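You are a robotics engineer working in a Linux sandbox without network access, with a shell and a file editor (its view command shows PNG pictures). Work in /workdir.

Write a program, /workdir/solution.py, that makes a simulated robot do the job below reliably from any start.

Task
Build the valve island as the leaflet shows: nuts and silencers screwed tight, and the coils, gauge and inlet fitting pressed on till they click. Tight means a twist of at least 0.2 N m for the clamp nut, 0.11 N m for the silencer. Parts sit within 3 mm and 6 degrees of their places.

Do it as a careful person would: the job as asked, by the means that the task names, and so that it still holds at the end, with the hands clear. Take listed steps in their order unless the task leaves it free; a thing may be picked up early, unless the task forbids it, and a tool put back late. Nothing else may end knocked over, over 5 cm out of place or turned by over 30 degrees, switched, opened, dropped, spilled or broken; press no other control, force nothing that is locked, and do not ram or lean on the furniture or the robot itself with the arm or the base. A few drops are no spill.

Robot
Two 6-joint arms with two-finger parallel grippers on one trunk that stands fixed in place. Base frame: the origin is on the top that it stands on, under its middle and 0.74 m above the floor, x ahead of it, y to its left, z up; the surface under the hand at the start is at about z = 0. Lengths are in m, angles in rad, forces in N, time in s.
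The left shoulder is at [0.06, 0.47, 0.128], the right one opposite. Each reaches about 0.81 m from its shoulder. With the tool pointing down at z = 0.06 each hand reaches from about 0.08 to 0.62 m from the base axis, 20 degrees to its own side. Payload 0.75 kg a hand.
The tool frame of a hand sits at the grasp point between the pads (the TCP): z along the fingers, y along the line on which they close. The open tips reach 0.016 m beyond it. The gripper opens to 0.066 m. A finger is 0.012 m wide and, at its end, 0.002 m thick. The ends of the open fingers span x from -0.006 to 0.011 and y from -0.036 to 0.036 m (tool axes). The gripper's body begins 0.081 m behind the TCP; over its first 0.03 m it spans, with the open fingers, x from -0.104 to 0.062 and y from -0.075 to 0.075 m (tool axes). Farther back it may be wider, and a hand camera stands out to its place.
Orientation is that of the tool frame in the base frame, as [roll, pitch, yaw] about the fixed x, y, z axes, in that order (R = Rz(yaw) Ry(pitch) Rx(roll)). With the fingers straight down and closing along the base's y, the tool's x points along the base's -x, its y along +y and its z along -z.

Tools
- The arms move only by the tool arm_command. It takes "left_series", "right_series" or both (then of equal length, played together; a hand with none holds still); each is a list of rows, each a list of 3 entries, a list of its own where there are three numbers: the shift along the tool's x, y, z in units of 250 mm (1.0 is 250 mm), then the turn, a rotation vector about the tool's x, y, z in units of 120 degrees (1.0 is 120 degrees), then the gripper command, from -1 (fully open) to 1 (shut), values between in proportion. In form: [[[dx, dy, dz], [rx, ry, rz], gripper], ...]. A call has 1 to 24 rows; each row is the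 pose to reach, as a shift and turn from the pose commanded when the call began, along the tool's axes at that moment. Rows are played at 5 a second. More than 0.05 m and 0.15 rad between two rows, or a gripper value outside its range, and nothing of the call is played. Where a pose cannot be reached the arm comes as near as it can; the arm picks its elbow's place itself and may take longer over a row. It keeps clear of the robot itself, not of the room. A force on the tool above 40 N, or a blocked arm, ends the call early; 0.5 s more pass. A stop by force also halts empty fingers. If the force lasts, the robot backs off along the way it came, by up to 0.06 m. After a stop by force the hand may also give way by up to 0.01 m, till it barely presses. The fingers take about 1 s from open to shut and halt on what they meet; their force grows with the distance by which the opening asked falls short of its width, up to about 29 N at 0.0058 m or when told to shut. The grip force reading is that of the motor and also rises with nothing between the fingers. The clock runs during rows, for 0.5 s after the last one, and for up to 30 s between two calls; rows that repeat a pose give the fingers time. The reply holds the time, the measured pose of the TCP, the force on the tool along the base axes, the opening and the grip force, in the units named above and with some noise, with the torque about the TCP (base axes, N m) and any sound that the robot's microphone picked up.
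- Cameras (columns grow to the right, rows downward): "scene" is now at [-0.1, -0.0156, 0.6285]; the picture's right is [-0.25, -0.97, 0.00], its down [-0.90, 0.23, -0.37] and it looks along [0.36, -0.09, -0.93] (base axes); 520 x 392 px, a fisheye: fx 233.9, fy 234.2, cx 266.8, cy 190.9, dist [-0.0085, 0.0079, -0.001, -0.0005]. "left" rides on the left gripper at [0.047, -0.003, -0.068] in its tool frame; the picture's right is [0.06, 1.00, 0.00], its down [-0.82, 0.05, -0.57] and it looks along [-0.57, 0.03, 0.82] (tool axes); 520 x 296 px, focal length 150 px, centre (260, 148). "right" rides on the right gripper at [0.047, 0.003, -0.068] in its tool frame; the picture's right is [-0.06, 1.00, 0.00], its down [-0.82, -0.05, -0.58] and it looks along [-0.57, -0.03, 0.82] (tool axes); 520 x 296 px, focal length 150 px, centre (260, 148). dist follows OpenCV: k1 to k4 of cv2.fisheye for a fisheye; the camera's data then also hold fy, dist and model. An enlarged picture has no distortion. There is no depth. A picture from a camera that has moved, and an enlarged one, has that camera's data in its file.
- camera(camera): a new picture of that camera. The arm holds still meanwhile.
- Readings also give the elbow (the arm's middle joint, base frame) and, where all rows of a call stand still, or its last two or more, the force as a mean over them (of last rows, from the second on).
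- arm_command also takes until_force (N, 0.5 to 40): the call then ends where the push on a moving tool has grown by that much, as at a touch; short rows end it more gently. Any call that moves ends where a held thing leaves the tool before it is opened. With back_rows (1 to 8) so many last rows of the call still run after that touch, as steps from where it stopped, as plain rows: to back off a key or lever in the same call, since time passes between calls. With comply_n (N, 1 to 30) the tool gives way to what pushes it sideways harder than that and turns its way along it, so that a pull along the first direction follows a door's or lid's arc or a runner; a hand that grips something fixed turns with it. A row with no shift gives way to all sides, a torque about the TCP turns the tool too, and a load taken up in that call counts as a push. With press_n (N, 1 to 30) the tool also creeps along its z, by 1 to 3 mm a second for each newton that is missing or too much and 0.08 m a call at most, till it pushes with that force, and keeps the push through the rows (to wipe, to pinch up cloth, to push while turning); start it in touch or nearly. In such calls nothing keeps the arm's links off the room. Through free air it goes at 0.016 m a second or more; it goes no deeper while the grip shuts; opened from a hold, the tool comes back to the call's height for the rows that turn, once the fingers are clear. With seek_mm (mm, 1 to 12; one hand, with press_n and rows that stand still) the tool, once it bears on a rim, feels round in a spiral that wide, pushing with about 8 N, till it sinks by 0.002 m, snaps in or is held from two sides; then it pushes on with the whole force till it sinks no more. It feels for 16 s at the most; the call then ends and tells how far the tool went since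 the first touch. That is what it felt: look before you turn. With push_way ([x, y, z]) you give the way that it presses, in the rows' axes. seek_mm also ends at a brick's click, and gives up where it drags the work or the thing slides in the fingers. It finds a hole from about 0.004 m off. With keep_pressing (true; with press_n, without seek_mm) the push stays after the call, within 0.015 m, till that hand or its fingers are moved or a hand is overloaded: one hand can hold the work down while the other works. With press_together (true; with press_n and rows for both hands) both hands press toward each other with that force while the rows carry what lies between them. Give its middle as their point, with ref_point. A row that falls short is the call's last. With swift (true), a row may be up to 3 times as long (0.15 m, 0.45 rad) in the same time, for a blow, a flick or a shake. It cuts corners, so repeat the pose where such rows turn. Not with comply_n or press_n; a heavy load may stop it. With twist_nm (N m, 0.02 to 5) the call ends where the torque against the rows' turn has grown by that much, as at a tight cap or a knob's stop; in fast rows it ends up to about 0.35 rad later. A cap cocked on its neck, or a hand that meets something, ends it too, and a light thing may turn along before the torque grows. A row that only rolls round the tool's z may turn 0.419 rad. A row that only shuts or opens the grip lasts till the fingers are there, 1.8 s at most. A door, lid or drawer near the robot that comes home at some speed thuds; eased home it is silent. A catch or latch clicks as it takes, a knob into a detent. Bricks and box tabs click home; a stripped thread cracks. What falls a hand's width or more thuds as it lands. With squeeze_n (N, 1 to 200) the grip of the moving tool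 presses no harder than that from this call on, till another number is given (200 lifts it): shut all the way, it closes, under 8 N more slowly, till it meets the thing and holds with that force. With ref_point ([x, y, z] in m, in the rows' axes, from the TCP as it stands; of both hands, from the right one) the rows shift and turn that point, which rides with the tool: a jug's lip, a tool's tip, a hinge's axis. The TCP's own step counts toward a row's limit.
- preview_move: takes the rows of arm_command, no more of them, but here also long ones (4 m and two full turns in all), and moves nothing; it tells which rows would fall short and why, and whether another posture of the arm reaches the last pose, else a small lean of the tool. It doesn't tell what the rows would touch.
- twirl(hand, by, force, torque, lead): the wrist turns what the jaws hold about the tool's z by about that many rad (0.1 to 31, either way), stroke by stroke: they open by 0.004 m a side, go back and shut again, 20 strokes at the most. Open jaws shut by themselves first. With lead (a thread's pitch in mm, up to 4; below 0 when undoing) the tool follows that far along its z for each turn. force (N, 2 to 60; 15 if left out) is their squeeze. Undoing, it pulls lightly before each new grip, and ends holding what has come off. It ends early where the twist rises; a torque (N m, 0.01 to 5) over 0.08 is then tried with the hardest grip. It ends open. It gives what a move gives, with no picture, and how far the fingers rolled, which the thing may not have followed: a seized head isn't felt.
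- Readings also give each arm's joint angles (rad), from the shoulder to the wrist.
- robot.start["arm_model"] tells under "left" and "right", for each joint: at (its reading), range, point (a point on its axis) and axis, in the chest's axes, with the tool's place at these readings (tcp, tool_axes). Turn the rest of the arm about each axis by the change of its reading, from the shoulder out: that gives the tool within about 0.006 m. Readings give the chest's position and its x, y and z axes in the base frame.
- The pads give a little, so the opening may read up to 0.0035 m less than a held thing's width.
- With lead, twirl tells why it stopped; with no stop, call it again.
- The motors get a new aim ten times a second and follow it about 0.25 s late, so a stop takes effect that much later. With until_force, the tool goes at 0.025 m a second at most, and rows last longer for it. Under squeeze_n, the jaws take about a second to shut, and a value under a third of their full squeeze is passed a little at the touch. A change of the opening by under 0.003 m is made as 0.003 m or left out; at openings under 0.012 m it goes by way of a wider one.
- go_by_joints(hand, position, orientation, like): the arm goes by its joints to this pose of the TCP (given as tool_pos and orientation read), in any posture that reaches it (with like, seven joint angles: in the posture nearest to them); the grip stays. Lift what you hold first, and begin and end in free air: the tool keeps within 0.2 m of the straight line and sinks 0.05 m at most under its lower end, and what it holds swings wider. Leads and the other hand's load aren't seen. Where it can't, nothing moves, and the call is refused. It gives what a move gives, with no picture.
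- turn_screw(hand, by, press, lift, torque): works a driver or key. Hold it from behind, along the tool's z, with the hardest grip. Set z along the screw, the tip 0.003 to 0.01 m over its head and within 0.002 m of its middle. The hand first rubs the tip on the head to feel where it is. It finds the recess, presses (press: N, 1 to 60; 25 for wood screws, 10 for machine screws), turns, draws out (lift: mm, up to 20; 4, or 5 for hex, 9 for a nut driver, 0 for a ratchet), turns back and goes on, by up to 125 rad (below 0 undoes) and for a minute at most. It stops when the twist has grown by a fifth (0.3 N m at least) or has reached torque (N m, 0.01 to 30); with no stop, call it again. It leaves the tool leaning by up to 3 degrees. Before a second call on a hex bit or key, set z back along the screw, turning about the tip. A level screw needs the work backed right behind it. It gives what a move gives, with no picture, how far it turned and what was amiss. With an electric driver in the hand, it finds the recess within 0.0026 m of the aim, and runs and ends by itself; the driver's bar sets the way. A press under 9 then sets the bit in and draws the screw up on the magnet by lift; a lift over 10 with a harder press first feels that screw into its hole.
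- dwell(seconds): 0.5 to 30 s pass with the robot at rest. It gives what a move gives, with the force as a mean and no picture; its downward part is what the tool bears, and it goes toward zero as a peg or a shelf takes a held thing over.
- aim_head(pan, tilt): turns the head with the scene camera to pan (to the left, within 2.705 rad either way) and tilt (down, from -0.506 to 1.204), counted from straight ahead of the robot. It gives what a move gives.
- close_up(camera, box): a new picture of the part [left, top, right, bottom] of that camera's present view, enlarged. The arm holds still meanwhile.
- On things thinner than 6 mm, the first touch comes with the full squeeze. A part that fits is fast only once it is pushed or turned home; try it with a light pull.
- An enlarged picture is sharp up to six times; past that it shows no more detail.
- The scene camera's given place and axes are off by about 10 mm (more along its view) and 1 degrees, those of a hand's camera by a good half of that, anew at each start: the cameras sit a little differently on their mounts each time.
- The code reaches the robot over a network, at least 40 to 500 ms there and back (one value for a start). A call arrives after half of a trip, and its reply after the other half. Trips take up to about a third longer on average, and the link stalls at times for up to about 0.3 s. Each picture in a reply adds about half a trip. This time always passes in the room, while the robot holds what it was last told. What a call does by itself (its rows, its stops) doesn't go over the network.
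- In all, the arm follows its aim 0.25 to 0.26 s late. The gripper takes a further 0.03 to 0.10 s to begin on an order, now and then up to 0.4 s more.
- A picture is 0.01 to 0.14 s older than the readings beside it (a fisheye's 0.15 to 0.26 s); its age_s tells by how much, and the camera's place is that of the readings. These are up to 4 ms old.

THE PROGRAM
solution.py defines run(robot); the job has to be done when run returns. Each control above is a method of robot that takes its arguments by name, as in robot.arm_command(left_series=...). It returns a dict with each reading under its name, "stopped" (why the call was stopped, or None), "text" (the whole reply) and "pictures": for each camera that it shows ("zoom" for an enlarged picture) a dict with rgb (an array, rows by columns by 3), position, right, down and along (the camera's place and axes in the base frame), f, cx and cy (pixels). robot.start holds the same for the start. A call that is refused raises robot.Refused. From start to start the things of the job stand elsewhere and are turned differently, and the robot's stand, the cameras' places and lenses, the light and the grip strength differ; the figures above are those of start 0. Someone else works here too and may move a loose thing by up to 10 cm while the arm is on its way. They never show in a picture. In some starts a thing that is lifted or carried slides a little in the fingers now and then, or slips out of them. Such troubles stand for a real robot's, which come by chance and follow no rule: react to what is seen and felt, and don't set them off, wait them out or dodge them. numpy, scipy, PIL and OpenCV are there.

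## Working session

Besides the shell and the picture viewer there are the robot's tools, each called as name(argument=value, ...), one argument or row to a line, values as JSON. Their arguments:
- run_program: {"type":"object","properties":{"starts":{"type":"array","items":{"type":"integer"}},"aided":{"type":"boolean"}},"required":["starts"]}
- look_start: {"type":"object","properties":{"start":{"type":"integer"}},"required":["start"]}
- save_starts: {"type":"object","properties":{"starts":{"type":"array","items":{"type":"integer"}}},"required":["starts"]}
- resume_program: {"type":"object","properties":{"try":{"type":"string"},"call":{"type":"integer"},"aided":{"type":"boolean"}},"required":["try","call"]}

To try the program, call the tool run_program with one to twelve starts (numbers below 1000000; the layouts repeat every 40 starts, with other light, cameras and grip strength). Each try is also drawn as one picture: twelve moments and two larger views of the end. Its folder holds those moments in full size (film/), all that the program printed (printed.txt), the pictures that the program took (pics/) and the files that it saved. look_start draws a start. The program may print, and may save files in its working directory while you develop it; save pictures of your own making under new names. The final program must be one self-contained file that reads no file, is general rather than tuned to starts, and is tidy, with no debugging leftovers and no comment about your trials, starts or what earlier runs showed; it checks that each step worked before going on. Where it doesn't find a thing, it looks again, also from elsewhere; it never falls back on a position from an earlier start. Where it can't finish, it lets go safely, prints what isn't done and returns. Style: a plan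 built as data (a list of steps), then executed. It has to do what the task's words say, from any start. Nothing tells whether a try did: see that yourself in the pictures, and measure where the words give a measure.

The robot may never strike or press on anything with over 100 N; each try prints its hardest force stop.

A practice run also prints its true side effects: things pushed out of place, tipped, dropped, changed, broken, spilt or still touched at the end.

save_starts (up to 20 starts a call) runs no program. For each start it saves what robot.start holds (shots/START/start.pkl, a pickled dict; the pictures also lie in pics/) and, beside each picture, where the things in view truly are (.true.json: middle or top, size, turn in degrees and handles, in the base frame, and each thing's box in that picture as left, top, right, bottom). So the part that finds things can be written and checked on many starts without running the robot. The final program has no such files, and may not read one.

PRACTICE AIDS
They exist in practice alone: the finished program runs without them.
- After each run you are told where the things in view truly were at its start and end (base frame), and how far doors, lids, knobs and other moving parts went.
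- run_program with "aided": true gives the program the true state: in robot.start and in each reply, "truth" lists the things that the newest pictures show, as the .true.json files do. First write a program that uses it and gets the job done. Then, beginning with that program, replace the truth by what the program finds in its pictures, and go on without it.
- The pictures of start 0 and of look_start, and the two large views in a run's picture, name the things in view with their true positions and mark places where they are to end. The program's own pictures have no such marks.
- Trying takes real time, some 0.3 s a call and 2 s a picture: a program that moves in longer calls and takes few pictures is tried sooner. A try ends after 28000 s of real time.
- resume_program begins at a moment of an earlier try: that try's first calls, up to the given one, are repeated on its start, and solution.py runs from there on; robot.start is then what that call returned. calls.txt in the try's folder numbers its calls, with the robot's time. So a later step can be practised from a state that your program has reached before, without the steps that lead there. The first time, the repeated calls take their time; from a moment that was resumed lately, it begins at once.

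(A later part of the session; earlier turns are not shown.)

```bash
cd /workdir; cat src/40_vision.py
```

```text
# ---------------------------------------------------------------- pictures and model fitting

NO_SOLIDS = np.zeros((0, FACES, 4))
LOOSE = np.array([0.05, 0.05, 0.05, 0.5, 0.5, 0.5])


def ramp(x, zero, one):
    return np.clip((x - zero) / (one - zero), 0, 1)


def chroma(rgb):
    """Red and blue against green, as logarithms, and the brightness."""
    smooth = cv2.GaussianBlur(rgb.astype(np.float32), (0, 0), 0.8) + 4
    return np.log(smooth[..., 0] / smooth[..., 1]), np.log(smooth[..., 2] / smooth[..., 1]), smooth.max(2)


def colour_gains(rgb):
    """Gains that take the colour cast out of a camera, judged by the teal bench."""
    red, blue, light = chroma(rgb)
    bench = (red < -0.2) & (np.abs(blue) < 0.2) & (light > 50)
    if bench.mean() < 0.05:
        return np.ones(3)
    cast = np.array([0.7 * (np.median(red[bench]) + 0.38), 0, np.median(blue[bench]) + 0.01])
    return np.exp(-np.clip(cast, -0.1, 0.1))


class View:
    """A pinhole picture and the camera's pose."""

    def __init__(self, rgb, f, centre, T):
        self.rgb, self.f, self.centre, self.T = rgb, f, np.asarray(centre, float), T
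        self.size = np.array(rgb.shape[1::-1])
        self.up = EZ
        self.cache = {}

    @staticmethod
    def of(picture, gains, T=None):
        rgb = picture["rgb"] * gains.astype(np.float32)
        return View(rgb, picture["f"], (picture["cx"] - 0.5, picture["cy"] - 0.5), camera_pose(picture) if T is None else T)

    def at(self, T):
        """The same picture with the camera's pose given anew."""
        view = View(self.rgb, self.f, self.centre, T)
        view.cache, view.up = self.cache, T[:3, :3] @ self.T[:3, :3].T @ self.up
        return view

    def halved(self):
        if "half" not in self.cache:
            w, h = self.size // 2
            rgb = cv2.resize(self.rgb[:2 * h, :2 * w], (w, h), interpolation=cv2.INTER_AREA)
            self.cache["half"] = View(rgb, self.f / 2, (self.centre - 0.5) / 2, self.T)
        return self.cache["half"].at(self.T)

    def coarse(self, point, grain):
        """The picture, shrunk until a pixel at the point is about as large as the grain."""
        view = self
        while view.scale(point) * grain > 1.45:
            view = view.halved()
        return view

    @property
    def eye(self):
        return self.T[:3, 3]

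    def scale(self, point):
        """Pixels per metre at the point."""
        return self.f / max((point - self.eye) @ self.T[:3, 2], 0.02)

    def project(self, points):
        local = (points - self.eye) @ self.T[:3, :3]
        return np.where(local[..., 2:] > 5e-3, local[..., :2] / np.maximum(local[..., 2:], 5e-3) * self.f + self.centre, -1e4)

    def shows(self, uv, margin=3):
        return ((uv >= margin) & (uv <= self.size - 1 - margin)).all(-1)

    def ray(self, uv):
        return self.T[:3, :3] @ np.r_[(np.asarray(uv) - self.centre) / self.f, 1]

    def hit(self, uv, height):
        ray = self.ray(uv)
        return self.eye + ray * (height - self.eye[2]) / min(ray[2], -1e-3)

    def turned(self, R, f, centre, size):
        """What a camera in the same place would see with other axes; NaN where this one saw nothing."""
        def matrix(f, c):
            return np.array([[f, 0, c[0]], [0, f, c[1]], [0, 0, 1]])
        H = matrix(self.f, self.centre) @ self.T[:3, :3].T @ R @ np.linalg.inv(matrix(f, centre))
        rgb = cv2.warpPerspective(self.rgb, H, tuple(int(s) for s in size), flags=cv2.INTER_LINEAR | cv2.WARP_INVERSE_MAP,
                                  borderValue=(np.nan,) * 3)
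        return View(rgb, f, centre, pose(R, self.eye))

    def facing(self, point, grain, half):
        """A small view straight at the point, with pixels of the given size there."""
        R = swing(self.T[:3, 2], unit(point - self.eye)) @ self.T[:3, :3]
        return self.coarse(point, grain).turned(R, norm(point - self.eye) / grain, (half, half), (2 * half + 1,) * 2)

    @property
    def tone(self):
        if "tone" not in self.cache:
            self.cache["tone"] = cv2.GaussianBlur(16 * np.sqrt(self.rgb + 6), (0, 0), 0.7)
        return self.cache["tone"]

    @property
    def paints(self):
        """For each paint, how well every pixel agrees with it."""
        if "paints" not in self.cache:
            red, blue, light = chroma(self.rgb)
            is_blue, is_red = ramp(blue, 0.18, 0.36), ramp(red, 0.55, 0.85)
            warm = ramp(red, -0.36, -0.18) * (1 - is_red)
            brass = warm * ramp(blue, -0.25, -0.45)
            sinter = ramp(red, 0.0, 0.12) * (1 - is_red) * ramp(blue, -0.1, -0.22) * (1 - 0.7 * ramp(blue, -0.6, -0.9))
            green = ramp(blue, -0.18, -0.32) * ramp(red, -0.3, -0.45)
            grey = ramp(red, -0.2, -0.09) * ramp(red, 0.35, 0.2) * ramp(np.abs(blue + 0.05), 0.28, 0.18)
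            dark = ramp(light, 62, 38) * (1 - is_blue) * (1 - is_red) * (1 - brass)
            black = np.maximum(dark, grey * (0.3 + 0.7 * ramp(light, 105, 65)))
            steel = grey * ramp(light, 40, 75)
            self.cache["paints"] = np.nan_to_num(np.array([is_blue, is_red, brass, sinter, green, black, steel]), nan=0.3)
        return self.cache["paints"]

    def paint_at(self, paint, uv):
        pixel = np.clip(np.rint(uv), 0, self.size - 1).astype(int)
        return self.paints[paint.astype(int), pixel[..., 1], pixel[..., 0]]

    def edge_maps(self):
        """For eight directions, how near every pixel is to an edge that runs that way."""
        gx, gy = cv2.Sobel(self.tone, -1, 1, 0) / 4, cv2.Sobel(self.tone, -1, 0, 1) / 4
        xx, xy, yy = (gx * gx).sum(2), (gx * gy).sum(2), (gy * gy).sum(2)
        energy = xx + yy + 1e-6
        strength, maps = ramp(np.sqrt(energy), 4, 22), []
        for a in np.arange(8) * np.pi / 4:
            along = np.clip(((xx - yy) * np.cos(a) + 2 * xy * np.sin(a)) / energy, 0, 1)
            maps.append(cv2.GaussianBlur(np.nan_to_num(strength * along ** 3, nan=0.3).astype(np.float32), (0, 0), 0.7))
        return np.array(maps)


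def camera_pose(picture):
    u, _, v = np.linalg.svd(np.array([picture["right"], picture["down"], picture["along"]]).T)
    return pose(u @ v, picture["position"])


def visible(shape, T, view, blockers=NO_SOLIDS, most=None):
    """The edge and skin samples of a placed shape that a view's camera can see, in the shape's frame."""
    back = inv(T)
    eye, up, blockers, result = apply(back, view.eye), back[:3, :3] @ view.up, moved_solids(blockers, back), []
    for rows, limit in ((shape.outline(eye, up), most), (shape.surface(eye, up), most or 400)):
        if limit and len(rows) > limit:
            rows = rows[(np.arange(limit) * 0.6180339887 % 1 * len(rows)).astype(int)]
        rows = rows[~hidden(shape.solid, eye, rows[:, :3])]
        result.append(rows[~hidden(blockers, eye, rows[:, :3], 0.3 * MM)])
    return result


def trace(view, T, edges):
    """Edge samples in a picture: pixel, normal (outward at the outline), whether on the outline, whether shown."""
    points = apply(T, edges[:, :3])
    uv = view.project(points)
    along, out = (view.project(points + 1e-4 * edges[:, k:k + 3] @ T[:3, :3].T) - uv for k in (3, 6))
    normal = unit(along)[:, ::-1] * (1, -1)
    normal *= np.where((normal * out).sum(1) < 0, -1, 1)[:, None]
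    return uv, normal, np.abs(edges[:, 6:9]).sum(1) > 0, view.shows(uv)


def match_edges(view, T, edges, reach):
    """The picture's edge that is likeliest for each sample: samples, pixel, normal, offset, strength."""
    uv, normal, border, shown = trace(view, T, edges)
    edges, uv, normal, border = edges[shown], uv[shown], normal[shown], border[shown]
    if not len(edges):
        return edges, uv, normal, np.zeros(0), np.zeros(0)
    steps = np.arange(-np.ceil(reach) - 1, np.ceil(reach) + 1.1, 0.5)
    grid, along = uv[:, None] + normal[:, None] * steps[:, None], normal[:, None, ::-1] * (1, -1)
    lines = [cv2.remap(view.tone, (grid + k * along).astype(np.float32), None, cv2.INTER_LINEAR,
                       borderMode=cv2.BORDER_REPLICATE) for k in (-1.2, 0, 1.2)]
    profile = np.nan_to_num(sum(lines) / 3)
    slope = np.linalg.norm(profile[:, 2:] - profile[:, :-2], axis=2)
    askew = np.linalg.norm(np.nan_to_num(lines[2] - lines[0]), axis=2)[:, 2:-2] / 2.4
    before, here, after = slope[:, :-2], slope[:, 1:-1], slope[:, 2:]
    strength = ramp(here, 3, 13) * ramp(askew / (here + 1e-6), 0.9, 0.4) * (here >= after) * (here > before)
    paint = edges[:, 10:11]
    inner, outer = (view.paint_at(paint, grid[:, 2:-2] + k * normal[:, None]) for k in (-1.8, 1.8))
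    speckled = (paint == SINTER) * 0.4
    merit = strength * (1 + here / 120) * np.where(border[:, None], 0.6 - speckled + (0.4 + speckled) * (inner - outer).clip(-0.5), 1)
    best = (merit * np.exp(-0.5 * (steps[2:-2] / (0.7 * reach)) ** 2)).argmax(1)
    pick = np.arange(len(best)), best
    offset = steps[2:-2][best] + (0.25 * (before - after) / np.minimum(before - 2 * here + after, -1e-6))[pick].clip(-0.3, 0.3)
    return edges, uv + normal * offset[:, None], normal, offset, strength[pick] * (merit[pick] > 0)


@dataclass
class Fit:
    T: np.ndarray
    score: float
    edges: float = 0.0
    seen: float = 0.0                       # the length of edge in sight, mm
    information: np.ndarray = field(default=None, repr=False)


def refine(views, shape, T, reaches, spread=LOOSE, blockers=NO_SOLIDS, pivot=None, expected=None):
    """Moves a shape until its edges lie on those of the pictures, which share one camera pose.

    reaches are search widths in mm; spread tells how far the pose may stray from the expected one,
    along and about the axes in which the camera's pose is given; pivot is a point of the shape.
    """
    pivot = shape.edge[:, :3].mean(0) if pivot is None else pivot
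    expected = T if expected is None else expected
    stiffness, information = np.diag(1 / np.asarray(spread) ** 2), np.zeros((6, 6))
    if shape.rolls:
        across = np.eye(3) - np.outer(T[:3, 2], T[:3, 2])
        stiffness[3:, 3:] = across @ stiffness[3:, 3:] @ across + 20 * np.eye(3)
    for stage, reach in enumerate(reaches):
        if stage in (0, 2):
            edges, skin = visible(shape, T, views[0], blockers)
        matches, middle = [], apply(T, pivot)
        for view in views:
            view = view.coarse(middle, reach * MM / 3.5)
            scale = view.scale(middle) * MM
            matches.append((view, max(1.5, reach * scale), np.hypot(0.4, 0.12 * scale), match_edges(view, T, edges, max(1.5, reach * scale))))
        for tightness in (0.6, 0.45, 0.33):
            middle = apply(T, pivot)
            information, pull = np.zeros((6, 6)), np.zeros(6)
            for view, width, noise, (used, target, normal, _, strength) in matches:
                points = apply(T, used[:, :3])
                local = (points - view.eye) @ view.T[:3, :3]
                depth = np.maximum(local[:, 2:], 5e-3)
                error = ((view.project(points) - target) * normal).sum(1)
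                way = np.c_[normal, -(normal * local[:, :2]).sum(1) / depth[:, 0]] * view.f / depth @ view.T[:3, :3].T
                J = np.c_[way, np.cross(points - middle, way)]
                weight = strength * used[:, 9] / 6 / noise ** 2 / (1 + (error / max(1.5 * noise, tightness * width)) ** 2) ** 2
                information += J.T * weight @ J
                pull += J.T @ (weight * error)
            stray = np.r_[middle - apply(expected, pivot), rotvec(T[:3, :3] @ expected[:3, :3].T)]
            step = -np.linalg.solve(information + stiffness, pull + stiffness @ stray)
            T = shift(*(middle + step[:3])) @ pose(rot(step[3:])) @ shift(*-middle) @ T
    fit = judge(views[-1], T, edges, skin, apply(T, pivot))
    fit.score *= 0.5 + 0.5 * ramp(fit.seen, 15, 70)
    fit.information = information
    return fit


def judge(view, T, edges, skin, middle):
    """How well a picture bears out a pose, by edges, by colour and by the lack of that colour all round."""
    view = view.coarse(middle, 0.35 * MM)
    slack = max(0.9, 0.45 * MM * view.scale(middle))
    used, uv, normal, offset, strength = match_edges(view, T, edges, 2 * slack)
    pixels = view.project(apply(T, skin[:, :3]))
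    shown = view.shows(pixels)
    if len(used) < 8:
        return Fit(T, 0.0)
    sharp = np.average(strength * np.exp(-0.5 * (offset / slack) ** 2), weights=used[:, 9])
    colour = np.average(view.paint_at(skin[shown, 4], pixels[shown]), weights=skin[shown, 3]) if shown.any() else 0
    border = np.abs(used[:, 6:9]).sum(1) > 0
    spill = np.average(view.paint_at(used[:, 10], uv + 3 * slack * normal), weights=used[:, 9] * border + 1e-9)
    return Fit(T, 0.6 * sharp + 0.4 * colour - 0.15 * spill, sharp, used[:, 9].sum())


def sweep(view, shape, poses, middle, reach, grain, blockers=NO_SOLIDS, best=5):
    """Slides each pose across the line of sight; returns the best as (score, pose, new line of sight)."""
    radius = max(np.linalg.norm(apply(poses[0], shape.edge[:, :3]) - middle, axis=1).max(), 0.01)
    steps = int(np.ceil(reach / grain))
    half = int(1.15 * radius / grain) + 4
    small = view.facing(middle, grain, half + steps)
    maps = np.concatenate([small.edge_maps(), small.paints]).astype(np.float32)
    windows = np.lib.stride_tricks.sliding_window_view(maps, (2 * steps + 1,) * 2, (1, 2))
    found = []
    for T in poses:
        edges, skin = visible(shape, T, view, blockers, most=130)
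        if len(edges) < 10 or not len(skin):
            continue
        uv, normal, border, _ = trace(small, T, edges)
        way = np.rint(np.arctan2(normal[:, 1], normal[:, 0]) * 8 / np.pi) % 8
        layers = np.r_[way, 8 + skin[:, 4], 8 + edges[border, 10]].astype(int)
        pixels = np.vstack([uv, small.project(apply(T, skin[:, :3])), (uv + 2.5 * normal)[border]])
        x, y = np.clip(np.rint(pixels - steps), 0, 2 * half).astype(int).T
        weights = np.concatenate([k * w / (w.sum() + 1e-9) for k, w in ((0.6, edges[:, 9]), (0.4, skin[:, 3]), (-0.15, edges[border, 9]))])
        scores = np.tensordot(weights.astype(np.float32), windows[layers, y, x], 1)
        row, column = np.unravel_index(scores.argmax(), scores.shape)
        found.append((scores.max(), T, small.ray((column + half, row + half))))
    return sorted(found, key=lambda item: -item[0])[:best]


ON_SUPPORT = np.array([0.05, 0.05, 2 * MM, 1.2 * DEG, 1.2 * DEG, 1.0])
LEANING = np.array([0.05, 0.05, 4 * MM, 12 * DEG, 12 * DEG, 1.0])


def locate(views, shape, pivot, poses, reach, grain, spread=ON_SUPPORT, blockers=NO_SOLIDS, best=5, finest=0.6, level=EZ):
    """The best fit among poses that may each be off by the reach, within the plane whose normal is level."""
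    middle = np.mean([apply(T, pivot) for T in poses], 0)
    fits, eye = [Fit(poses[0], 0.0)], views[0].eye
    for _, T, ray in sweep(views[0], shape, poses, middle, reach, grain, blockers, best):
        was = apply(T, pivot)
        ray = swing(unit(middle - eye), unit(ray)) @ (was - eye)
        move = eye + ray * ((was - eye) @ level) / (ray @ level + 1e-9) - was
        if norm(move) < 4 * reach + 0.01:
            reaches = np.geomspace(3 * grain / MM, finest, 4)
            fits.append(refine(views[-1:], shape, shift(*move) @ T, reaches, spread, blockers, pivot))
    if shape.rolls and len(fits) > 1:
        T = max(fits, key=lambda fit: fit.score).T
        fits += [refine(views[-1:], shape, T @ spin(k * 15 * DEG), reaches[1:], spread, blockers, pivot) for k in (-1, 1, 2)]
    return max(fits, key=lambda fit: fit.score)


def resting_poses(kind, view, pixel, floor, grain, rests):
    """Every way a part may rest on a level support with its middle at the pixel."""
    poses = []
    for down in rests:
        upright = abs(down[2]) > 0.999
        period = 2 * np.pi / (kind.turns if upright else 1 + kind.flips)
        count = max(1, int(np.ceil(period * kind.radius / (4.5 * grain))))
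        height = apply(kind.resting(down, 0, (0, 0, floor)), kind.centre)[2]
        spot = view.hit(pixel, height) * (1, 1, 0) + EZ * floor
        poses += [kind.resting(down, period * k / count, spot) for k in range(count)]
    return poses


def grain_for(kind):
    return max(0.9 * MM, kind.radius / 32)


def locate_resting(views, kind, pixel, floor, reach, blockers, finest=0.6):
    """The best fit of a part near the pixel; the way it usually rests is preferred a little."""
    grain, fits = grain_for(kind), []
    for rests, handicap in ((kind.rests[:1], 0.0), (kind.rests[1:], 0.05)):
        poses = resting_poses(kind, views[0], pixel, floor, grain, rests)
        fits.append(locate(views, kind.shape, kind.centre, poses, reach, grain, ON_SUPPORT, blockers, 3, finest))
        fits[-1].score -= handicap
        if fits[0].score > 0.85:
            break
    return max(fits, key=lambda fit: fit.score)


def locate_tumbled(views, kind, pixel, floor, reach, blockers, finest=0.6):
    """The best fit of a part that may lean on something in any way."""
    k = np.arange(200 if kind.shape.rolls else 160) + 0.5
    z, around = 1 - 2 * k / len(k), k * np.pi * (3 - np.sqrt(5))
    directions = np.c_[np.sqrt(1 - z * z) * np.cos(around), np.sqrt(1 - z * z) * np.sin(around), z]
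    if kind.shape.rolls:
        axes = [swing(EZ, direction) for direction in directions]
    else:
        sector = (around % (2 * np.pi) < 2 * np.pi / kind.turns + 0.2) & ((z < 0.1) | (not kind.flips))
        axes = [rot(EZ * yaw) @ swing(down, -EZ) for down in directions[sector] for yaw in np.arange(20) * 18 * DEG]
    poses = []
    for R in axes:
        height = floor - ((kind.corners - kind.centre) @ R[2]).min()
        poses.append(pose(R, views[0].hit(pixel, height) - R @ kind.centre))
    fit = locate(views, kind.shape, kind.centre, poses, reach, 1.3 * grain_for(kind), LEANING, blockers, 10, finest)
    fit.score -= 0.05
    return fit


def search_island(view, shape, expected, blockers):
    """Finds the manifold in a wide picture although the camera's pose may be off by some degrees."""
    small, steps, found = view.halved(), 16, []
    maps = np.pad(small.edge_maps(), ((0, 0), (steps, steps), (steps, steps)))
    windows = np.lib.stride_tricks.sliding_window_view(maps, (2 * steps + 1,) * 2, (1, 2))
    for rise, yaw in itertools.product(np.linspace(-0.02, 0.02, 5), np.linspace(-4.5, 4.5, 7) * DEG):
        T = shift(z=rise) @ expected @ spin(yaw)
        uv, normal, _, shown = trace(small, T, visible(shape, T, view, blockers, most=350)[0])
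        if shown.any():
            way = np.rint(np.arctan2(normal[shown, 1], normal[shown, 0]) * 8 / np.pi).astype(int) % 8
            x, y = np.rint(uv[shown]).astype(int).T
            scores = windows[way, y, x].sum(0) / (len(x) + 20)
            offset = np.array(np.unravel_index(scores.argmax(), scores.shape))[::-1] - steps
            turn = swing(unit(small.ray(uv[shown].mean(0))), unit(small.ray(uv[shown].mean(0) + offset)))
            found.append((scores.max(), shift(*view.eye) @ pose(turn) @ shift(*-view.eye) @ T))

    def best(starts, reaches):
        return max((refine([view], shape, T, reaches, LOOSE, blockers, np.zeros(3)) for T in starts), key=lambda fit: fit.edges)

    fit = best([expected] + [T for _, T in sorted(found, key=lambda item: -item[0])[:4]], (10, 7, 4.5, 3, 2, 1.3))
    for slides in (np.linspace(-0.024, 0.024, 9), np.linspace(-0.006, 0.006, 5)):
        fit = best([fit.T @ shift(x) for x in slides], (3.5, 3, 2.2, 1.6, 1.2, 1))
    return fit


def read_dial(view, kind, T):
    """The pose of a part, turned so that its x lies along its needle if it shows one."""
    if not kind.dial or unit(view.eye - apply(T, 2 * kind.centre)) @ T[:3, 2] < 0.4:
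        return T
    spokes = circle(360)[:, None] * np.linspace(3.5, 9.5, 9)[:, None] * MM + kind.centre * 2
    uv = view.project(apply(T, spokes)).astype(np.float32)
    light = cv2.remap(view.tone, uv, None, cv2.INTER_LINEAR, borderMode=cv2.BORDER_REPLICATE).mean((1, 2))
    darkness = sum(np.roll(np.roll(light, 10) + np.roll(light, -10) - 2 * light, k) for k in (-2, -1, 0, 1, 2))
    return T @ spin(darkness.argmax() * DEG)
```

```bash
cd /workdir; cat src/50_bench.py src/20_shapes.py
```

```text
# ---------------------------------------------------------------- the bench as it is believed to be

SHOULDERS = {"left": np.array([0.06, 0.47, 0.128]), "right": np.array([0.06, -0.47, 0.128])}
FROM_ABOVE = np.array([[0.0, -1, 0], [-1, 0, 0], [0, 0, -1]])
PLAN_CORNER, PLAN_SIZE = np.array([0.76, 0.78]), (1560, 880)
LEAST_SCORE = 0.5


def robot_shape():
    feet = Shape(8).round(53, 0, 12, BLACK).round(42, 12, 60, BLACK)
    for shoulder in SHOULDERS.values():
        feet.round(106, 0, 20, BLACK, shoulder[:2] / MM).round(66, 20, 165, BLACK, shoulder[:2] / MM)
        feet.box((110, 110), 0, 70, BLACK, shoulder[:2] / MM - (130, 0))
    return Shape.union([(feet, np.eye(4)), (Shape(8).round(26, 50, 520, BLACK), spin(-14 * DEG, EY))])


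ROBOT = robot_shape()
STRAY = Shape(4).round(10, 0, 20, BLACK)


def plan_view(views):
    """Pictures from one place, joined as seen from straight above with a millimetre per pixel on the bench."""
    eye = views[0].eye
    centre = (PLAN_CORNER - eye[:2])[::-1] / MM
    rgb = np.full((*PLAN_SIZE[::-1], 3), np.nan, np.float32)
    for view in views:
        inner = View(view.rgb[2:-2, 2:-2], view.f, view.centre - 2, view.T)
        tile = inner.turned(FROM_ABOVE, eye[2] / MM, centre, PLAN_SIZE).rgb
        rgb = np.where(np.isnan(rgb), tile, rgb)
    return View(rgb, eye[2] / MM, centre, pose(FROM_ABOVE, eye))


def silhouette(view, pieces, T=np.eye(4), grow=0):
    """The pixels that convex pieces cover."""
    mask = np.zeros(view.rgb.shape[:2], np.uint8)
    for corners in pieces:
        uv = view.project(apply(T, corners))
        uv = uv[(np.abs(uv) < 9e3).all(1)]
        if len(uv) > 2:
            hull = cv2.convexHull(np.rint(uv).astype(np.int32))
            cv2.fillConvexPoly(mask, hull, 1)
            if grow:
                cv2.polylines(mask, [hull], True, 1, 2 * grow)
    return mask > 0


def bench_top(plan):
    """The pixels within the outline of the bench's teal top, and those of them that show something else."""
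    red, blue, light = chroma(plan.rgb)
    teal, top = (red < -0.19) & (np.abs(blue) < 0.16), np.zeros(light.shape, np.uint8)
    patches = blobs(opened(teal & (light > 45), 9), 1500)
    if patches:
        cv2.fillConvexPoly(top, cv2.convexHull(np.vstack(patches).astype(np.int32)), 1)
        teal &= light > 0.45 * np.median(light[teal])
    top = (cv2.erode(top, np.ones((7, 7))) > 0) & np.isfinite(light)
    return top, top & ~teal


def blobs(mask, least):
    """The connected patches of a mask as arrays of pixels, largest first."""
    count, labels, stats, _ = cv2.connectedComponentsWithStats(mask.astype(np.uint8))
    patches = []
    for i in sorted(range(1, count), key=lambda i: -stats[i, 4]):
        x, y, w, h, area = stats[i]
        if area >= least:
            patches.append(np.argwhere(labels[y:y + h, x:x + w] == i)[:, ::-1] + (x, y))
    return patches


def opened(mask, width):
    return cv2.morphologyEx(mask.astype(np.uint8), cv2.MORPH_OPEN, np.ones((width, width), np.uint8)) > 0


def levelled(T, height):
    return pose(rot(EZ * np.arctan2(T[1, 0], T[0, 0])), (T[0, 3], T[1, 3], height))


class Bench:
    """Fixtures and parts; the holder, the rack and installed parts are kept in the manifold's frame."""

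    def __init__(self):
        self.manifold = self.holder = self.rack = None
        self.leaflet = Shape()
        self.loose, self.installed = [], []
        self.refuted = []       # (kind, place) where a close look showed no such part
        self.strays = []        # places of things that were noticed but not recognised

    def fixtures(self):
        return [(MANIFOLD, self.manifold), (HOLDER, self.manifold @ self.holder), (RACK, self.manifold @ self.rack)]

    def members(self, without=None):
        """Everything but the robot's arms, as (shape, pose) pairs."""
        return (self.fixtures() + [(ROBOT, np.eye(4)), (self.leaflet, np.eye(4))]
                + [(STRAY, shift(*place)) for place in self.strays]
                + [(p.kind.shape, p.T) for p in self.loose if p is not without]
                + [(p.kind.shape, self.manifold @ p.T) for p in self.installed if p is not without])

    def solids(self, near, reach, without=None, skip=None):
        """The pieces that may hide something near a point."""
        solids = np.concatenate([moved_solids(s.solid, T) for s, T in self.members(without) if s is not skip])
        return solids[(solids[..., :3] @ near - solids[..., 3]).max(1) < reach]

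    def cloud(self, without=None):
        return np.vstack([apply(T, shape.cloud) for shape, T in self.members(without)])

    def missing(self):
        """How many parts of each kind are not accounted for."""
        return {kind: sum(step.kind is kind for step in PLAN) - sum(p.kind is kind for p in self.installed + self.loose)
                for kind in KINDS.values()}

    def island(self):
        """The manifold with what is installed on it, as one shape."""
        return Shape.union([(MANIFOLD, np.eye(4))] + [(p.kind.shape, p.T) for p in self.installed])

    def floors(self, view, pixel):
        """The heights of the supports that a thing seen at the pixel may rest on."""
        heights = []
        for shape, T in self.fixtures():
            point = view.hit(pixel, T[2, 3] + 8 * MM) - EZ * 12 * MM
            if distance_to(shape.solid[:1], apply(inv(T), [point]))[0] < 6 * MM:
                heights.append(T[2, 3])
        return heights + [0.0]

    def find_fixtures(self, plan):
        """Finds the manifold with the seal rack and the holder beside it; returns its pose as the camera has it."""
        steel, fits = opened(plan.paints[STEEL] > 0.5, 9), []
        for patch in blobs(steel, 9000):
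            middle, size, angle = cv2.minAreaRect(patch.astype(np.float32))
            if 250 < max(size) < 450 and 50 < min(size) < 170:
                yaw = -np.pi / 2 - angle * DEG + np.pi / 2 * (size[0] < size[1])
                spot = plan.hit(middle, MANIFOLD_TOP * MM)
                for half in (0, np.pi):
                    poses = [pose(rot(EZ * (yaw + half + k * DEG)), spot) for k in range(-9, 10)]
                    fit = locate([plan], MANIFOLD, np.zeros(3), poses, 0.05, 2 * MM, 3 * ON_SUPPORT, finest=1.2)
                    seals = silhouette(plan, [cuboid((-0.45, -0.18), (-0.08, 0.08), (0,))], fit.T)
                    fits.append((fit.score + 0.1 * ramp((plan.paints[GREEN][seals] > 0.5).sum(), 500, 2000), fit.T))
        if not fits or max(score for score, _ in fits) < LEAST_SCORE:
            return None
        T = max(fits, key=lambda item: item[0])[1]
        for name, shape, side, top in (("holder", HOLDER, 1, HOLDER_TOP), ("rack", RACK, -1, RACK_TOP)):
            guess = T @ shift(side * 0.315, -0.02, (top - MANIFOLD_TOP) * MM)
            fit = locate([plan], shape, np.zeros(3), [guess], 0.06, 2 * MM, 4 * ON_SUPPORT, finest=1.2)
            agrees = norm((fit.T - guess)[:2, 3]) < 0.02
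            setattr(self, name, inv(T) @ (guess if agrees or fit.score < LEAST_SCORE else fit.T))
        self.manifold = np.eye(4)
        whole = Shape.union(self.fixtures())
        seen = refine([plan], whole, T, (10, 7, 5, 3, 2, 1.2), [0.02] * 3 + [1.5 * DEG] * 2 + [1], pivot=np.zeros(3)).T
        self.manifold = levelled(seen, MANIFOLD_TOP * MM)
        return seen

    def find_leaflet(self, plan):
        """The leaflet leans back from its foot; it counts as a wall that is somewhat steeper."""
        pale = cv2.morphologyEx((plan.paints[STEEL] * (plan.rgb[..., 1] > 110) > 0.5).astype(np.uint8), cv2.MORPH_CLOSE, np.ones((5, 5)))
        pale = opened(pale, 7) & bench_top(plan)[0] & ~silhouette(plan, MANIFOLD.pieces, self.manifold, 10)
        for patch in blobs(pale, 10000)[:1]:
            hull = cv2.approxPolyDP(cv2.convexHull(patch.astype(np.int32)), 8, True)[:, 0]
            corners = np.array([plan.hit(pixel, 0) for pixel in hull])
            sides = [(a, b) for a, b in zip(corners, np.roll(corners, -1, 0)) if norm(b - a) > 0.2]
            if sides:
                a, b = min(sides, key=lambda side: norm(side[0] + side[1]))
                back = unit(np.cross(b - a, EZ))
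                back *= np.sign(back @ a)
                up = np.cos(15 * DEG) * EZ + np.sin(15 * DEG) * back
                wall = Shape(10).box((max(norm(b - a) / MM, 430), 10), 0, 320, STEEL, (0, 4))
                self.leaflet = Shape.union([(wall, pose(np.c_[np.cross(back, EZ), np.cross(up, np.cross(back, EZ)), up], (a + b) / 2))])

    def find_parts(self, plan, view, covered=()):
        """Adds the missing parts that a picture shows; returns where it shows other things that lie about.

        plan is the picture as seen from above; covered holds convex pieces that block the view.
        """
        top, other = bench_top(plan)
        furniture = ROBOT.pieces + self.leaflet.pieces + list(covered)
        free, clear = (top & ~silhouette(plan, furniture, grow=grow) for grow in (3, 16))
        for part in self.loose + [Part(p.kind, self.manifold @ p.T) for p in self.installed]:
            free &= ~silhouette(plan, part.kind.shape.pieces, part.T, 3)
        plain = ~silhouette(plan, Shape.union(self.fixtures()).pieces, grow=2)
        deck = silhouette(plan, [cuboid((-0.153, 0.153), (-0.032, 0.032), (0,))], self.manifold)
        things = (other & plain) | (plan.paints[:BLACK] > 0.5).any(0) | opened(deck & (plan.paints[BLACK] > 0.7), 13)
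        tried = []
        for stage in range(4):
            wanted, candidates = self.missing(), []
            leftovers = [patch.mean(0) for patch in lumps(things & free & clear)]
            for kind in (k for k in KINDS.values() if wanted[k] > 0):
                for pixel in seeds((plan.paints[kind.paint] > 0.5) & things & free, kind) if stage < 2 else leftovers:
                    if not any(k is kind and again == (stage == 3) and norm(pixel - p) < 5 for k, p, again in tried):
                        tried.append((kind, pixel, stage == 3))
                        candidates += self.guesses(view, kind, view.project(plan.hit(pixel, 0)), tumbled=stage == 3)
            while candidates:
                merits = [merit_of(plan, part, things & free, plain & free) if wanted[part.kind] > 0 else 0 for part in candidates]
                part = candidates[np.argmax(merits)]
                if max(merits) < LEAST_SCORE - 0.06 * (stage > 1):
                    break
                self.loose.append(part)
                wanted[part.kind] -= 1
                free &= ~silhouette(plan, part.kind.shape.pieces, part.T, 3)
                candidates = [p for p, merit in zip(candidates, merits) if merit > 0.3 and p is not part]
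        return [plan.hit(patch.mean(0), 0.01) * (1, 1, 0) for patch in lumps(things & free & clear)]

    def guesses(self, view, kind, pixel, tumbled):
        """The best fits of a part at a pixel, one for each support that it may lie on."""
        parts = []
        for floor in self.floors(view, pixel):
            blockers = self.solids(view.hit(pixel, floor), 0.07 + kind.radius)
            search = locate_tumbled if tumbled else locate_resting
            fit = search([view], kind, pixel, floor, max(0.45 * kind.radius, 0.018), blockers, 1.2)
            sight = apply(fit.T, kind.centre) - view.eye
            T = shift(*(sight * (floor - kind.lowest(fit.T)) / sight[2])) @ fit.T
            buried = (distance_to(blockers, apply(T, kind.cloud[::7]) + EZ * 3 * MM) < -2 * MM).mean() > 0.15
            if not buried and not any(k is kind and norm(apply(T, kind.centre) - place) < 0.012 for k, place in self.refuted):
                parts.append(Part(kind, T, fit.score))
        return parts


def merit_of(plan, part, things, plain):
    """A fit's score, corrected by how well the part's outline matches what lies on the bench."""
    uv = plan.project(apply(part.T, part.kind.corners))
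    (left, top), (right, bottom) = np.clip([uv.min(0) - 8, uv.max(0) + 8], 0, plan.size).astype(int)
    window = np.s_[top:bottom, left:right]
    if part.score < 0.3 or min(right - left, bottom - top) < 12:
        return 0.0
    crop = View(plan.rgb[window], plan.f, plan.centre - (left, top), plan.T)
    inside, near = (silhouette(crop, part.kind.shape.pieces, part.T, grow) for grow in (0, 5))
    common = (inside & things[window]).sum()
    if common < 0.3 * inside.sum() + 1:
        return 0.0
    skin = visible(part.kind.shape, part.T, plan)[1]
    x, y = np.clip(np.rint(plan.project(apply(part.T, skin[:, :3]))), 0, plan.size - 1).astype(int).T
    agreement = np.average(things[y, x] | ~plain[y, x], weights=skin[:, 3]) * common / (near & things[window]).sum()
    return part.score + 0.4 * (agreement - 0.75) + 0.04 * np.log(part.kind.radius / 0.025)


def lumps(mask):
    """The patches of a mask that are about the size of a part."""
    return [patch for patch in blobs(opened(mask, 6), 110) if len(patch) < 5000][:12]


def seeds(mask, kind):
    """Pixels around which a part of this kind may lie, from the patches of its colour."""
    mask = opened(cv2.morphologyEx(mask.astype(np.uint8), cv2.MORPH_CLOSE, np.ones((3, 3))), 2 if kind.area < 200 else 4)
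    pixels = []
    for patch in blobs(mask, 0.25 * kind.area):
        length = max(cv2.minAreaRect(patch.astype(np.float32))[1]) * MM
        if len(patch) > 12 * kind.area or length < 0.4 * kind.radius * (kind.area > 200):
            continue
        groups = [patch]
        if length > 3 * kind.radius:
            along = (patch - patch.mean(0)) @ np.linalg.svd(patch - patch.mean(0), full_matrices=False)[2][0]
            groups = np.array_split(patch[np.argsort(along)], 2)
        pixels += [group.mean(0) for group in groups]
    return pixels[:14]


# ---------------------------------------------------------------- shapes

BLUE, RED, BRASS, SINTER, GREEN, BLACK, STEEL = range(7)
FACES = 14


def circle(n, start=0.0):
    a = start + np.arange(n) * 2 * np.pi / n
    return np.c_[np.cos(a), np.sin(a), np.zeros(n)]


def ball(centre, radius):
    return centre + np.vstack([np.eye(3), -np.eye(3), circle(4, np.pi / 4)]) * radius


def table_of(*columns):
    """Rows made of the first array and further vectors or numbers, repeated as needed."""
    n = len(columns[0])
    return np.hstack([np.broadcast_to(c, (n, np.shape(c)[-1] if np.ndim(c) else 1)) for c in columns])


class Shape:
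    """A body of convex pieces, described in millimetres and kept in metres.

    edge:  point, direction, the two face normals, weight, paint
    rod:   point on the axis of a round piece, axis, radius, taper, weight, paint
    skin:  point, normal, area, paint
    solid: the half-spaces of each piece
    pieces: the corners of each piece
    """

    def __init__(self, step=2.0, rolls=False):
        self.step, self.rolls = step, rolls     # one that rolls may lie at any turn about its z
        self.edge, self.rod, self.skin = np.zeros((0, 14)), np.zeros((0, 10)), np.zeros((0, 8))
        self.solid, self.pieces = np.zeros((0, FACES, 4)), []

    def spread(self, length, least=1):
        n = max(least, int(length / self.step + 0.44))
        return (np.arange(n)[:, None] + 0.5) / n

    def add_edge(self, points, direction, a, b, length, paint):
        rows = table_of(points * MM, direction, a, b, length / len(points), paint)
        self.edge = np.vstack([self.edge, rows])

    def add_skin(self, points, normal, area, paint):
        if len(points):
            self.skin = np.vstack([self.skin, table_of(points * MM, normal, area / len(points), paint)])

    def add_solid(self, normals, offsets, corners):
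        self.pieces.append(np.vstack(corners) * MM)
        planes = np.c_[normals, np.asarray(offsets) * MM]
        self.solid = np.concatenate([self.solid, planes[None, np.arange(FACES) % len(planes)]])

    def line(self, a, b, na, nb, paint):
        a, b = np.asarray(a, float), np.asarray(b, float)
        self.add_edge(a + (b - a) * self.spread(norm(b - a), 2), unit(b - a), na, nb, norm(b - a), paint)
        return self

    def lids(self, corners, normals, offsets, z0, z1, paint):
        low, size = corners.min(0), np.ptp(corners, axis=0)
        x, y = np.meshgrid(low[0] + size[0] * self.spread(size[0], 2), low[1] + size[1] * self.spread(size[1], 2))
        grid = np.c_[x.ravel(), y.ravel(), np.zeros(x.size)]
        inside = (grid @ normals.T <= offsets).all(1)
        for z, up in ((z0, -EZ), (z1, EZ)):
            self.add_skin(grid[inside] + EZ * z, up, size[0] * size[1] * inside.mean(), paint)

    def prism(self, corners, z0, z1, paint):
        sides = np.roll(corners, -1, 0) - corners
        normals = unit(np.cross(sides, EZ))
        offsets = (normals * corners).sum(1)
        for i, (a, side, n) in enumerate(zip(corners, sides, normals)):
            self.line(a + EZ * z1, a + side + EZ * z1, n, EZ, paint)
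            self.line(a + EZ * z0, a + side + EZ * z0, n, -EZ, paint)
            self.line(a + EZ * z0, a + EZ * z1, n, normals[i - 1], paint)
            wall = (a + side * self.spread(norm(side)))[:, None] + EZ * (z0 + (z1 - z0) * self.spread(z1 - z0))
            self.add_skin(wall.reshape(-1, 3), n, norm(side) * (z1 - z0), paint)
        self.lids(corners, normals, offsets, z0, z1, paint)
        self.add_solid(np.vstack([normals, EZ, -EZ]), np.r_[offsets, z1, -z0], [corners + EZ * z0, corners + EZ * z1])
        return self

    def box(self, size, z0, z1, paint, at=(0, 0)):
        corners = np.array([[-1, -1], [1, -1], [1, 1], [-1, 1]]) * size / 2 + at
        return self.prism(np.c_[corners, np.zeros(4)], z0, z1, paint)

    def polygon(self, sides, radius, z0, z1, paint):
        return self.prism(circle(sides) * radius, z0, z1, paint)

    def ring(self, centre, radius, up, paint, rim=False):
        out = circle(len(self.spread(2 * np.pi * radius, 8)))
        self.add_edge(centre + out * radius, np.cross(EZ, out), up, out if rim else up, 2 * np.pi * radius, paint)

    def round(self, radius, z0, z1, paint, at=(0, 0), tip=None, rims=(True, True)):
        """A cylinder or, with the radius of its tip, a cone."""
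        tip = radius if tip is None else tip
        centre, t = np.array([*at, 0.0]), self.spread(z1 - z0)
        for shown, z, r, up in zip(rims, (z0, z1), (radius, tip), (-EZ, EZ)):
            if shown:
                self.ring(centre + EZ * z, r, up, paint, rim=True)
        spine, radii = centre + EZ * (z0 + (z1 - z0) * t), radius + (tip - radius) * t
        rows = table_of(spine * MM, EZ, radii * MM, (tip - radius) / (z1 - z0), (z1 - z0) / len(t), paint)
        self.rod = np.vstack([self.rod, rows])
        out = circle(len(self.spread(2 * np.pi * radius, 6)))
        wall = (spine[:, None] + radii[:, None] * out).reshape(-1, 3)
        self.add_skin(wall, np.tile(out, (len(t), 1)), np.pi * (radius + tip) * (z1 - z0), paint)
        out = circle(12)
        offsets = out @ centre + 0.96 * min(radius, tip)
        self.lids(centre + out * min(radius, tip), out, offsets, z0, z1, paint)
        ends = [centre + out * radius + EZ * z0, centre + out * tip + EZ * z1]
        self.add_solid(np.vstack([out, EZ, -EZ]), np.r_[offsets, z1, -z0], ends)
        return self

    def disc(self, radius, z, paint, at=(0, 0), up=EZ):
        """A round mark or hole in a flat face."""
        centre = np.array([*at, z], float)
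        self.ring(centre, radius, up, paint)
        self.skin[(np.linalg.norm(self.skin[:, :3] / MM - centre, axis=1) < radius) & (self.skin[:, 3:6] @ up > 0.9), 7] = paint
        return self

    def hull(self, corners):
        """A piece that only hides and collides."""
        planes = np.unique(ConvexHull(corners).equations.round(5), axis=0)
        self.add_solid(planes[:, :3], -planes[:, 3], [corners])
        return self

    @staticmethod
    def union(members):
        """One shape made of (shape, pose) pairs."""
        whole = Shape()
        for name, vectors in (("edge", 4), ("rod", 2), ("skin", 2)):
            blocks = [getattr(whole, name)]
            for shape, T in members:
                rows = getattr(shape, name).copy()
                for k in range(0, 3 * vectors, 3):
                    rows[:, k:k + 3] = rows[:, k:k + 3] @ T[:3, :3].T
                rows[:, :3] += T[:3, 3]
                blocks.append(rows)
            setattr(whole, name, np.vstack(blocks))
        whole.solid = np.concatenate([whole.solid] + [moved_solids(shape.solid, T) for shape, T in members])
        whole.pieces = [apply(T, piece) for shape, T in members for piece in shape.pieces]
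        return whole

    @property
    def cloud(self):
        return np.vstack([self.edge[:, :3], self.skin[:, :3]])

    def outline(self, eye, up):
        """Edges that face the eye: point, direction, outward direction (zero inside the outline), weight, paint."""
        e = self.edge
        sight = unit(eye - e[:, :3])
        a, b = (sight * e[:, 6:9]).sum(1), (sight * e[:, 9:12]).sum(1)
        fold = 1 - (e[:, 6:9] * e[:, 9:12]).sum(1)
        border = np.minimum(a, b) < 0.06
        weight = e[:, 12] * np.where(border | (fold < 1e-3), 1, 0.6 * fold)
        weight *= np.where(mirrors_bench(e[:, 13], np.maximum(e[:, 6:9] @ up, e[:, 9:12] @ up)), 0.4, 1)
        rows = np.c_[e[:, :6], (e[:, 6:9] + e[:, 9:12]) * (border & (fold > 1e-3))[:, None], weight, e[:, 13]]
        blocks = [rows[(np.maximum(a, b) > 0.06) & (weight > 0)]]
        r = self.rod
        height = ((eye - r[:, :3]) * r[:, 3:6]).sum(1, keepdims=True)
        across = eye - r[:, :3] - height * r[:, 3:6]
        cos = (r[:, 6:7] + r[:, 7:8] * height) / (np.linalg.norm(across, axis=1, keepdims=True) + 1e-9)
        across = unit(across)
        for side in (-1, 1):
            out = cos * across + side * np.sqrt(np.clip(1 - cos ** 2, 0, 1)) * np.cross(r[:, 3:6], across)
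            rows = np.c_[r[:, :3] + out * r[:, 6:7], unit(r[:, 3:6] + out * r[:, 7:8]), out, r[:, 8:]]
            blocks.append(rows[np.abs(cos[:, 0]) < 0.7])
        return np.vstack(blocks)

    def surface(self, eye, up):
        """Skin that faces the eye: point, apparent area, paint."""
        facing = (unit(eye - self.skin[:, :3]) * self.skin[:, 3:6]).sum(1)
        area = self.skin[:, 6] * facing * np.where(mirrors_bench(self.skin[:, 7], self.skin[:, 3:6] @ up), 0.1, 1)
        return np.c_[self.skin[:, :3], area, self.skin[:, 7]][facing > 0.15]


def mirrors_bench(paint, rise):
    """Bare metal that does not face upward takes on the colour of the bench."""
    return (paint == STEEL) & (rise < 0.45)


def moved_solids(solids, T):
    normals = solids[..., :3] @ T[:3, :3].T
    return np.concatenate([normals, (solids[..., 3] + normals @ T[:3, 3])[..., None]], -1)


def hidden(solids, eye, points, grow=-0.15 * MM):
    """Which points have one of the solids between them and the eye."""
    if not len(solids) or not len(points):
        return np.zeros(len(points), bool)
    normals = solids[..., :3].transpose(1, 0, 2).astype(np.float32)
    room = (solids[..., 3].T + grow - normals @ eye).astype(np.float32)[..., None]
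    rate = normals @ (points - eye).T.astype(np.float32)
    t = room / np.where(rate == 0, 1e-12, rate)
    return (np.where(rate < 0, t, 0).max(0).clip(0) < np.where(rate >= 0, t, 1).min(0).clip(None, 1)).any(0)


def distance_to(solids, points):
    """How far each point is outside the nearest solid (at least); negative inside."""
    return (solids[..., :3] @ points.T - solids[..., 3:]).max(1).min(0, initial=1.0)


def mirrored(corners):
    return [np.array(corners, float) * (1, side, 1) for side in (-1, 1)]


def cuboid(xs, ys, zs):
    return np.array(list(itertools.product(xs, ys, zs)), float)


FINGER = np.array([(-1.5, 0, 15.6), (9, 0, 15.6), (-1.5, 2.3, 15.6), (9, 2.3, 15.6), (-28, 6, -50), (31, 6, -50),
                   (-28, 29, -50), (23, 29, -50), (-28, 6, -80), (31, 6, -80), (-28, 29, -80), (23, 29, -80)])
PALM = [cuboid((-25, 28), (-76, 76), (-104, -78)), cuboid((-35, 35), (-35, 35), (-230, -100)),
        cuboid((25, 64), (-12, 12), (-95, -70)), cuboid((-104, -30), (-24, 24), (-145, -100))]
FINGER_SHAPES = [Shape().hull(corners) for corners in mirrored(FINGER)]
PALM_SOLIDS = np.concatenate([Shape().hull(corners).solid for corners in PALM])


def finger_solids(opening):
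    return np.concatenate([moved_solids(f.solid, shift(y=side * opening / 2)) for f, side in zip(FINGER_SHAPES, (-1, 1))])


def hand_pieces(opening):
    return [corners * MM for corners in mirrored(FINGER + EY * opening / 2 / MM) + PALM]


def hand_corners(opening):
    return np.vstack(hand_pieces(opening))


def finger_edges(opening):
    """The three edges of each fingertip that its own camera sees well."""
    shape, n = Shape(1.5), unit(EX - EZ)
    for side in (-1, 1):
        y, flip = opening / 2 / MM, np.array([1, side, 1])
        for a, b in (((8.6, y, 15.3), (-1, y, 15.3)), ((-1, y, 15.3), (-21.2, y + 5.6, -40)),
                     ((8.6, y + 2.1, 15.3), (15.8, y + 17.2, -20))):
            shape.line(a * flip, b * flip, n, n, BLACK)
    return shape
```

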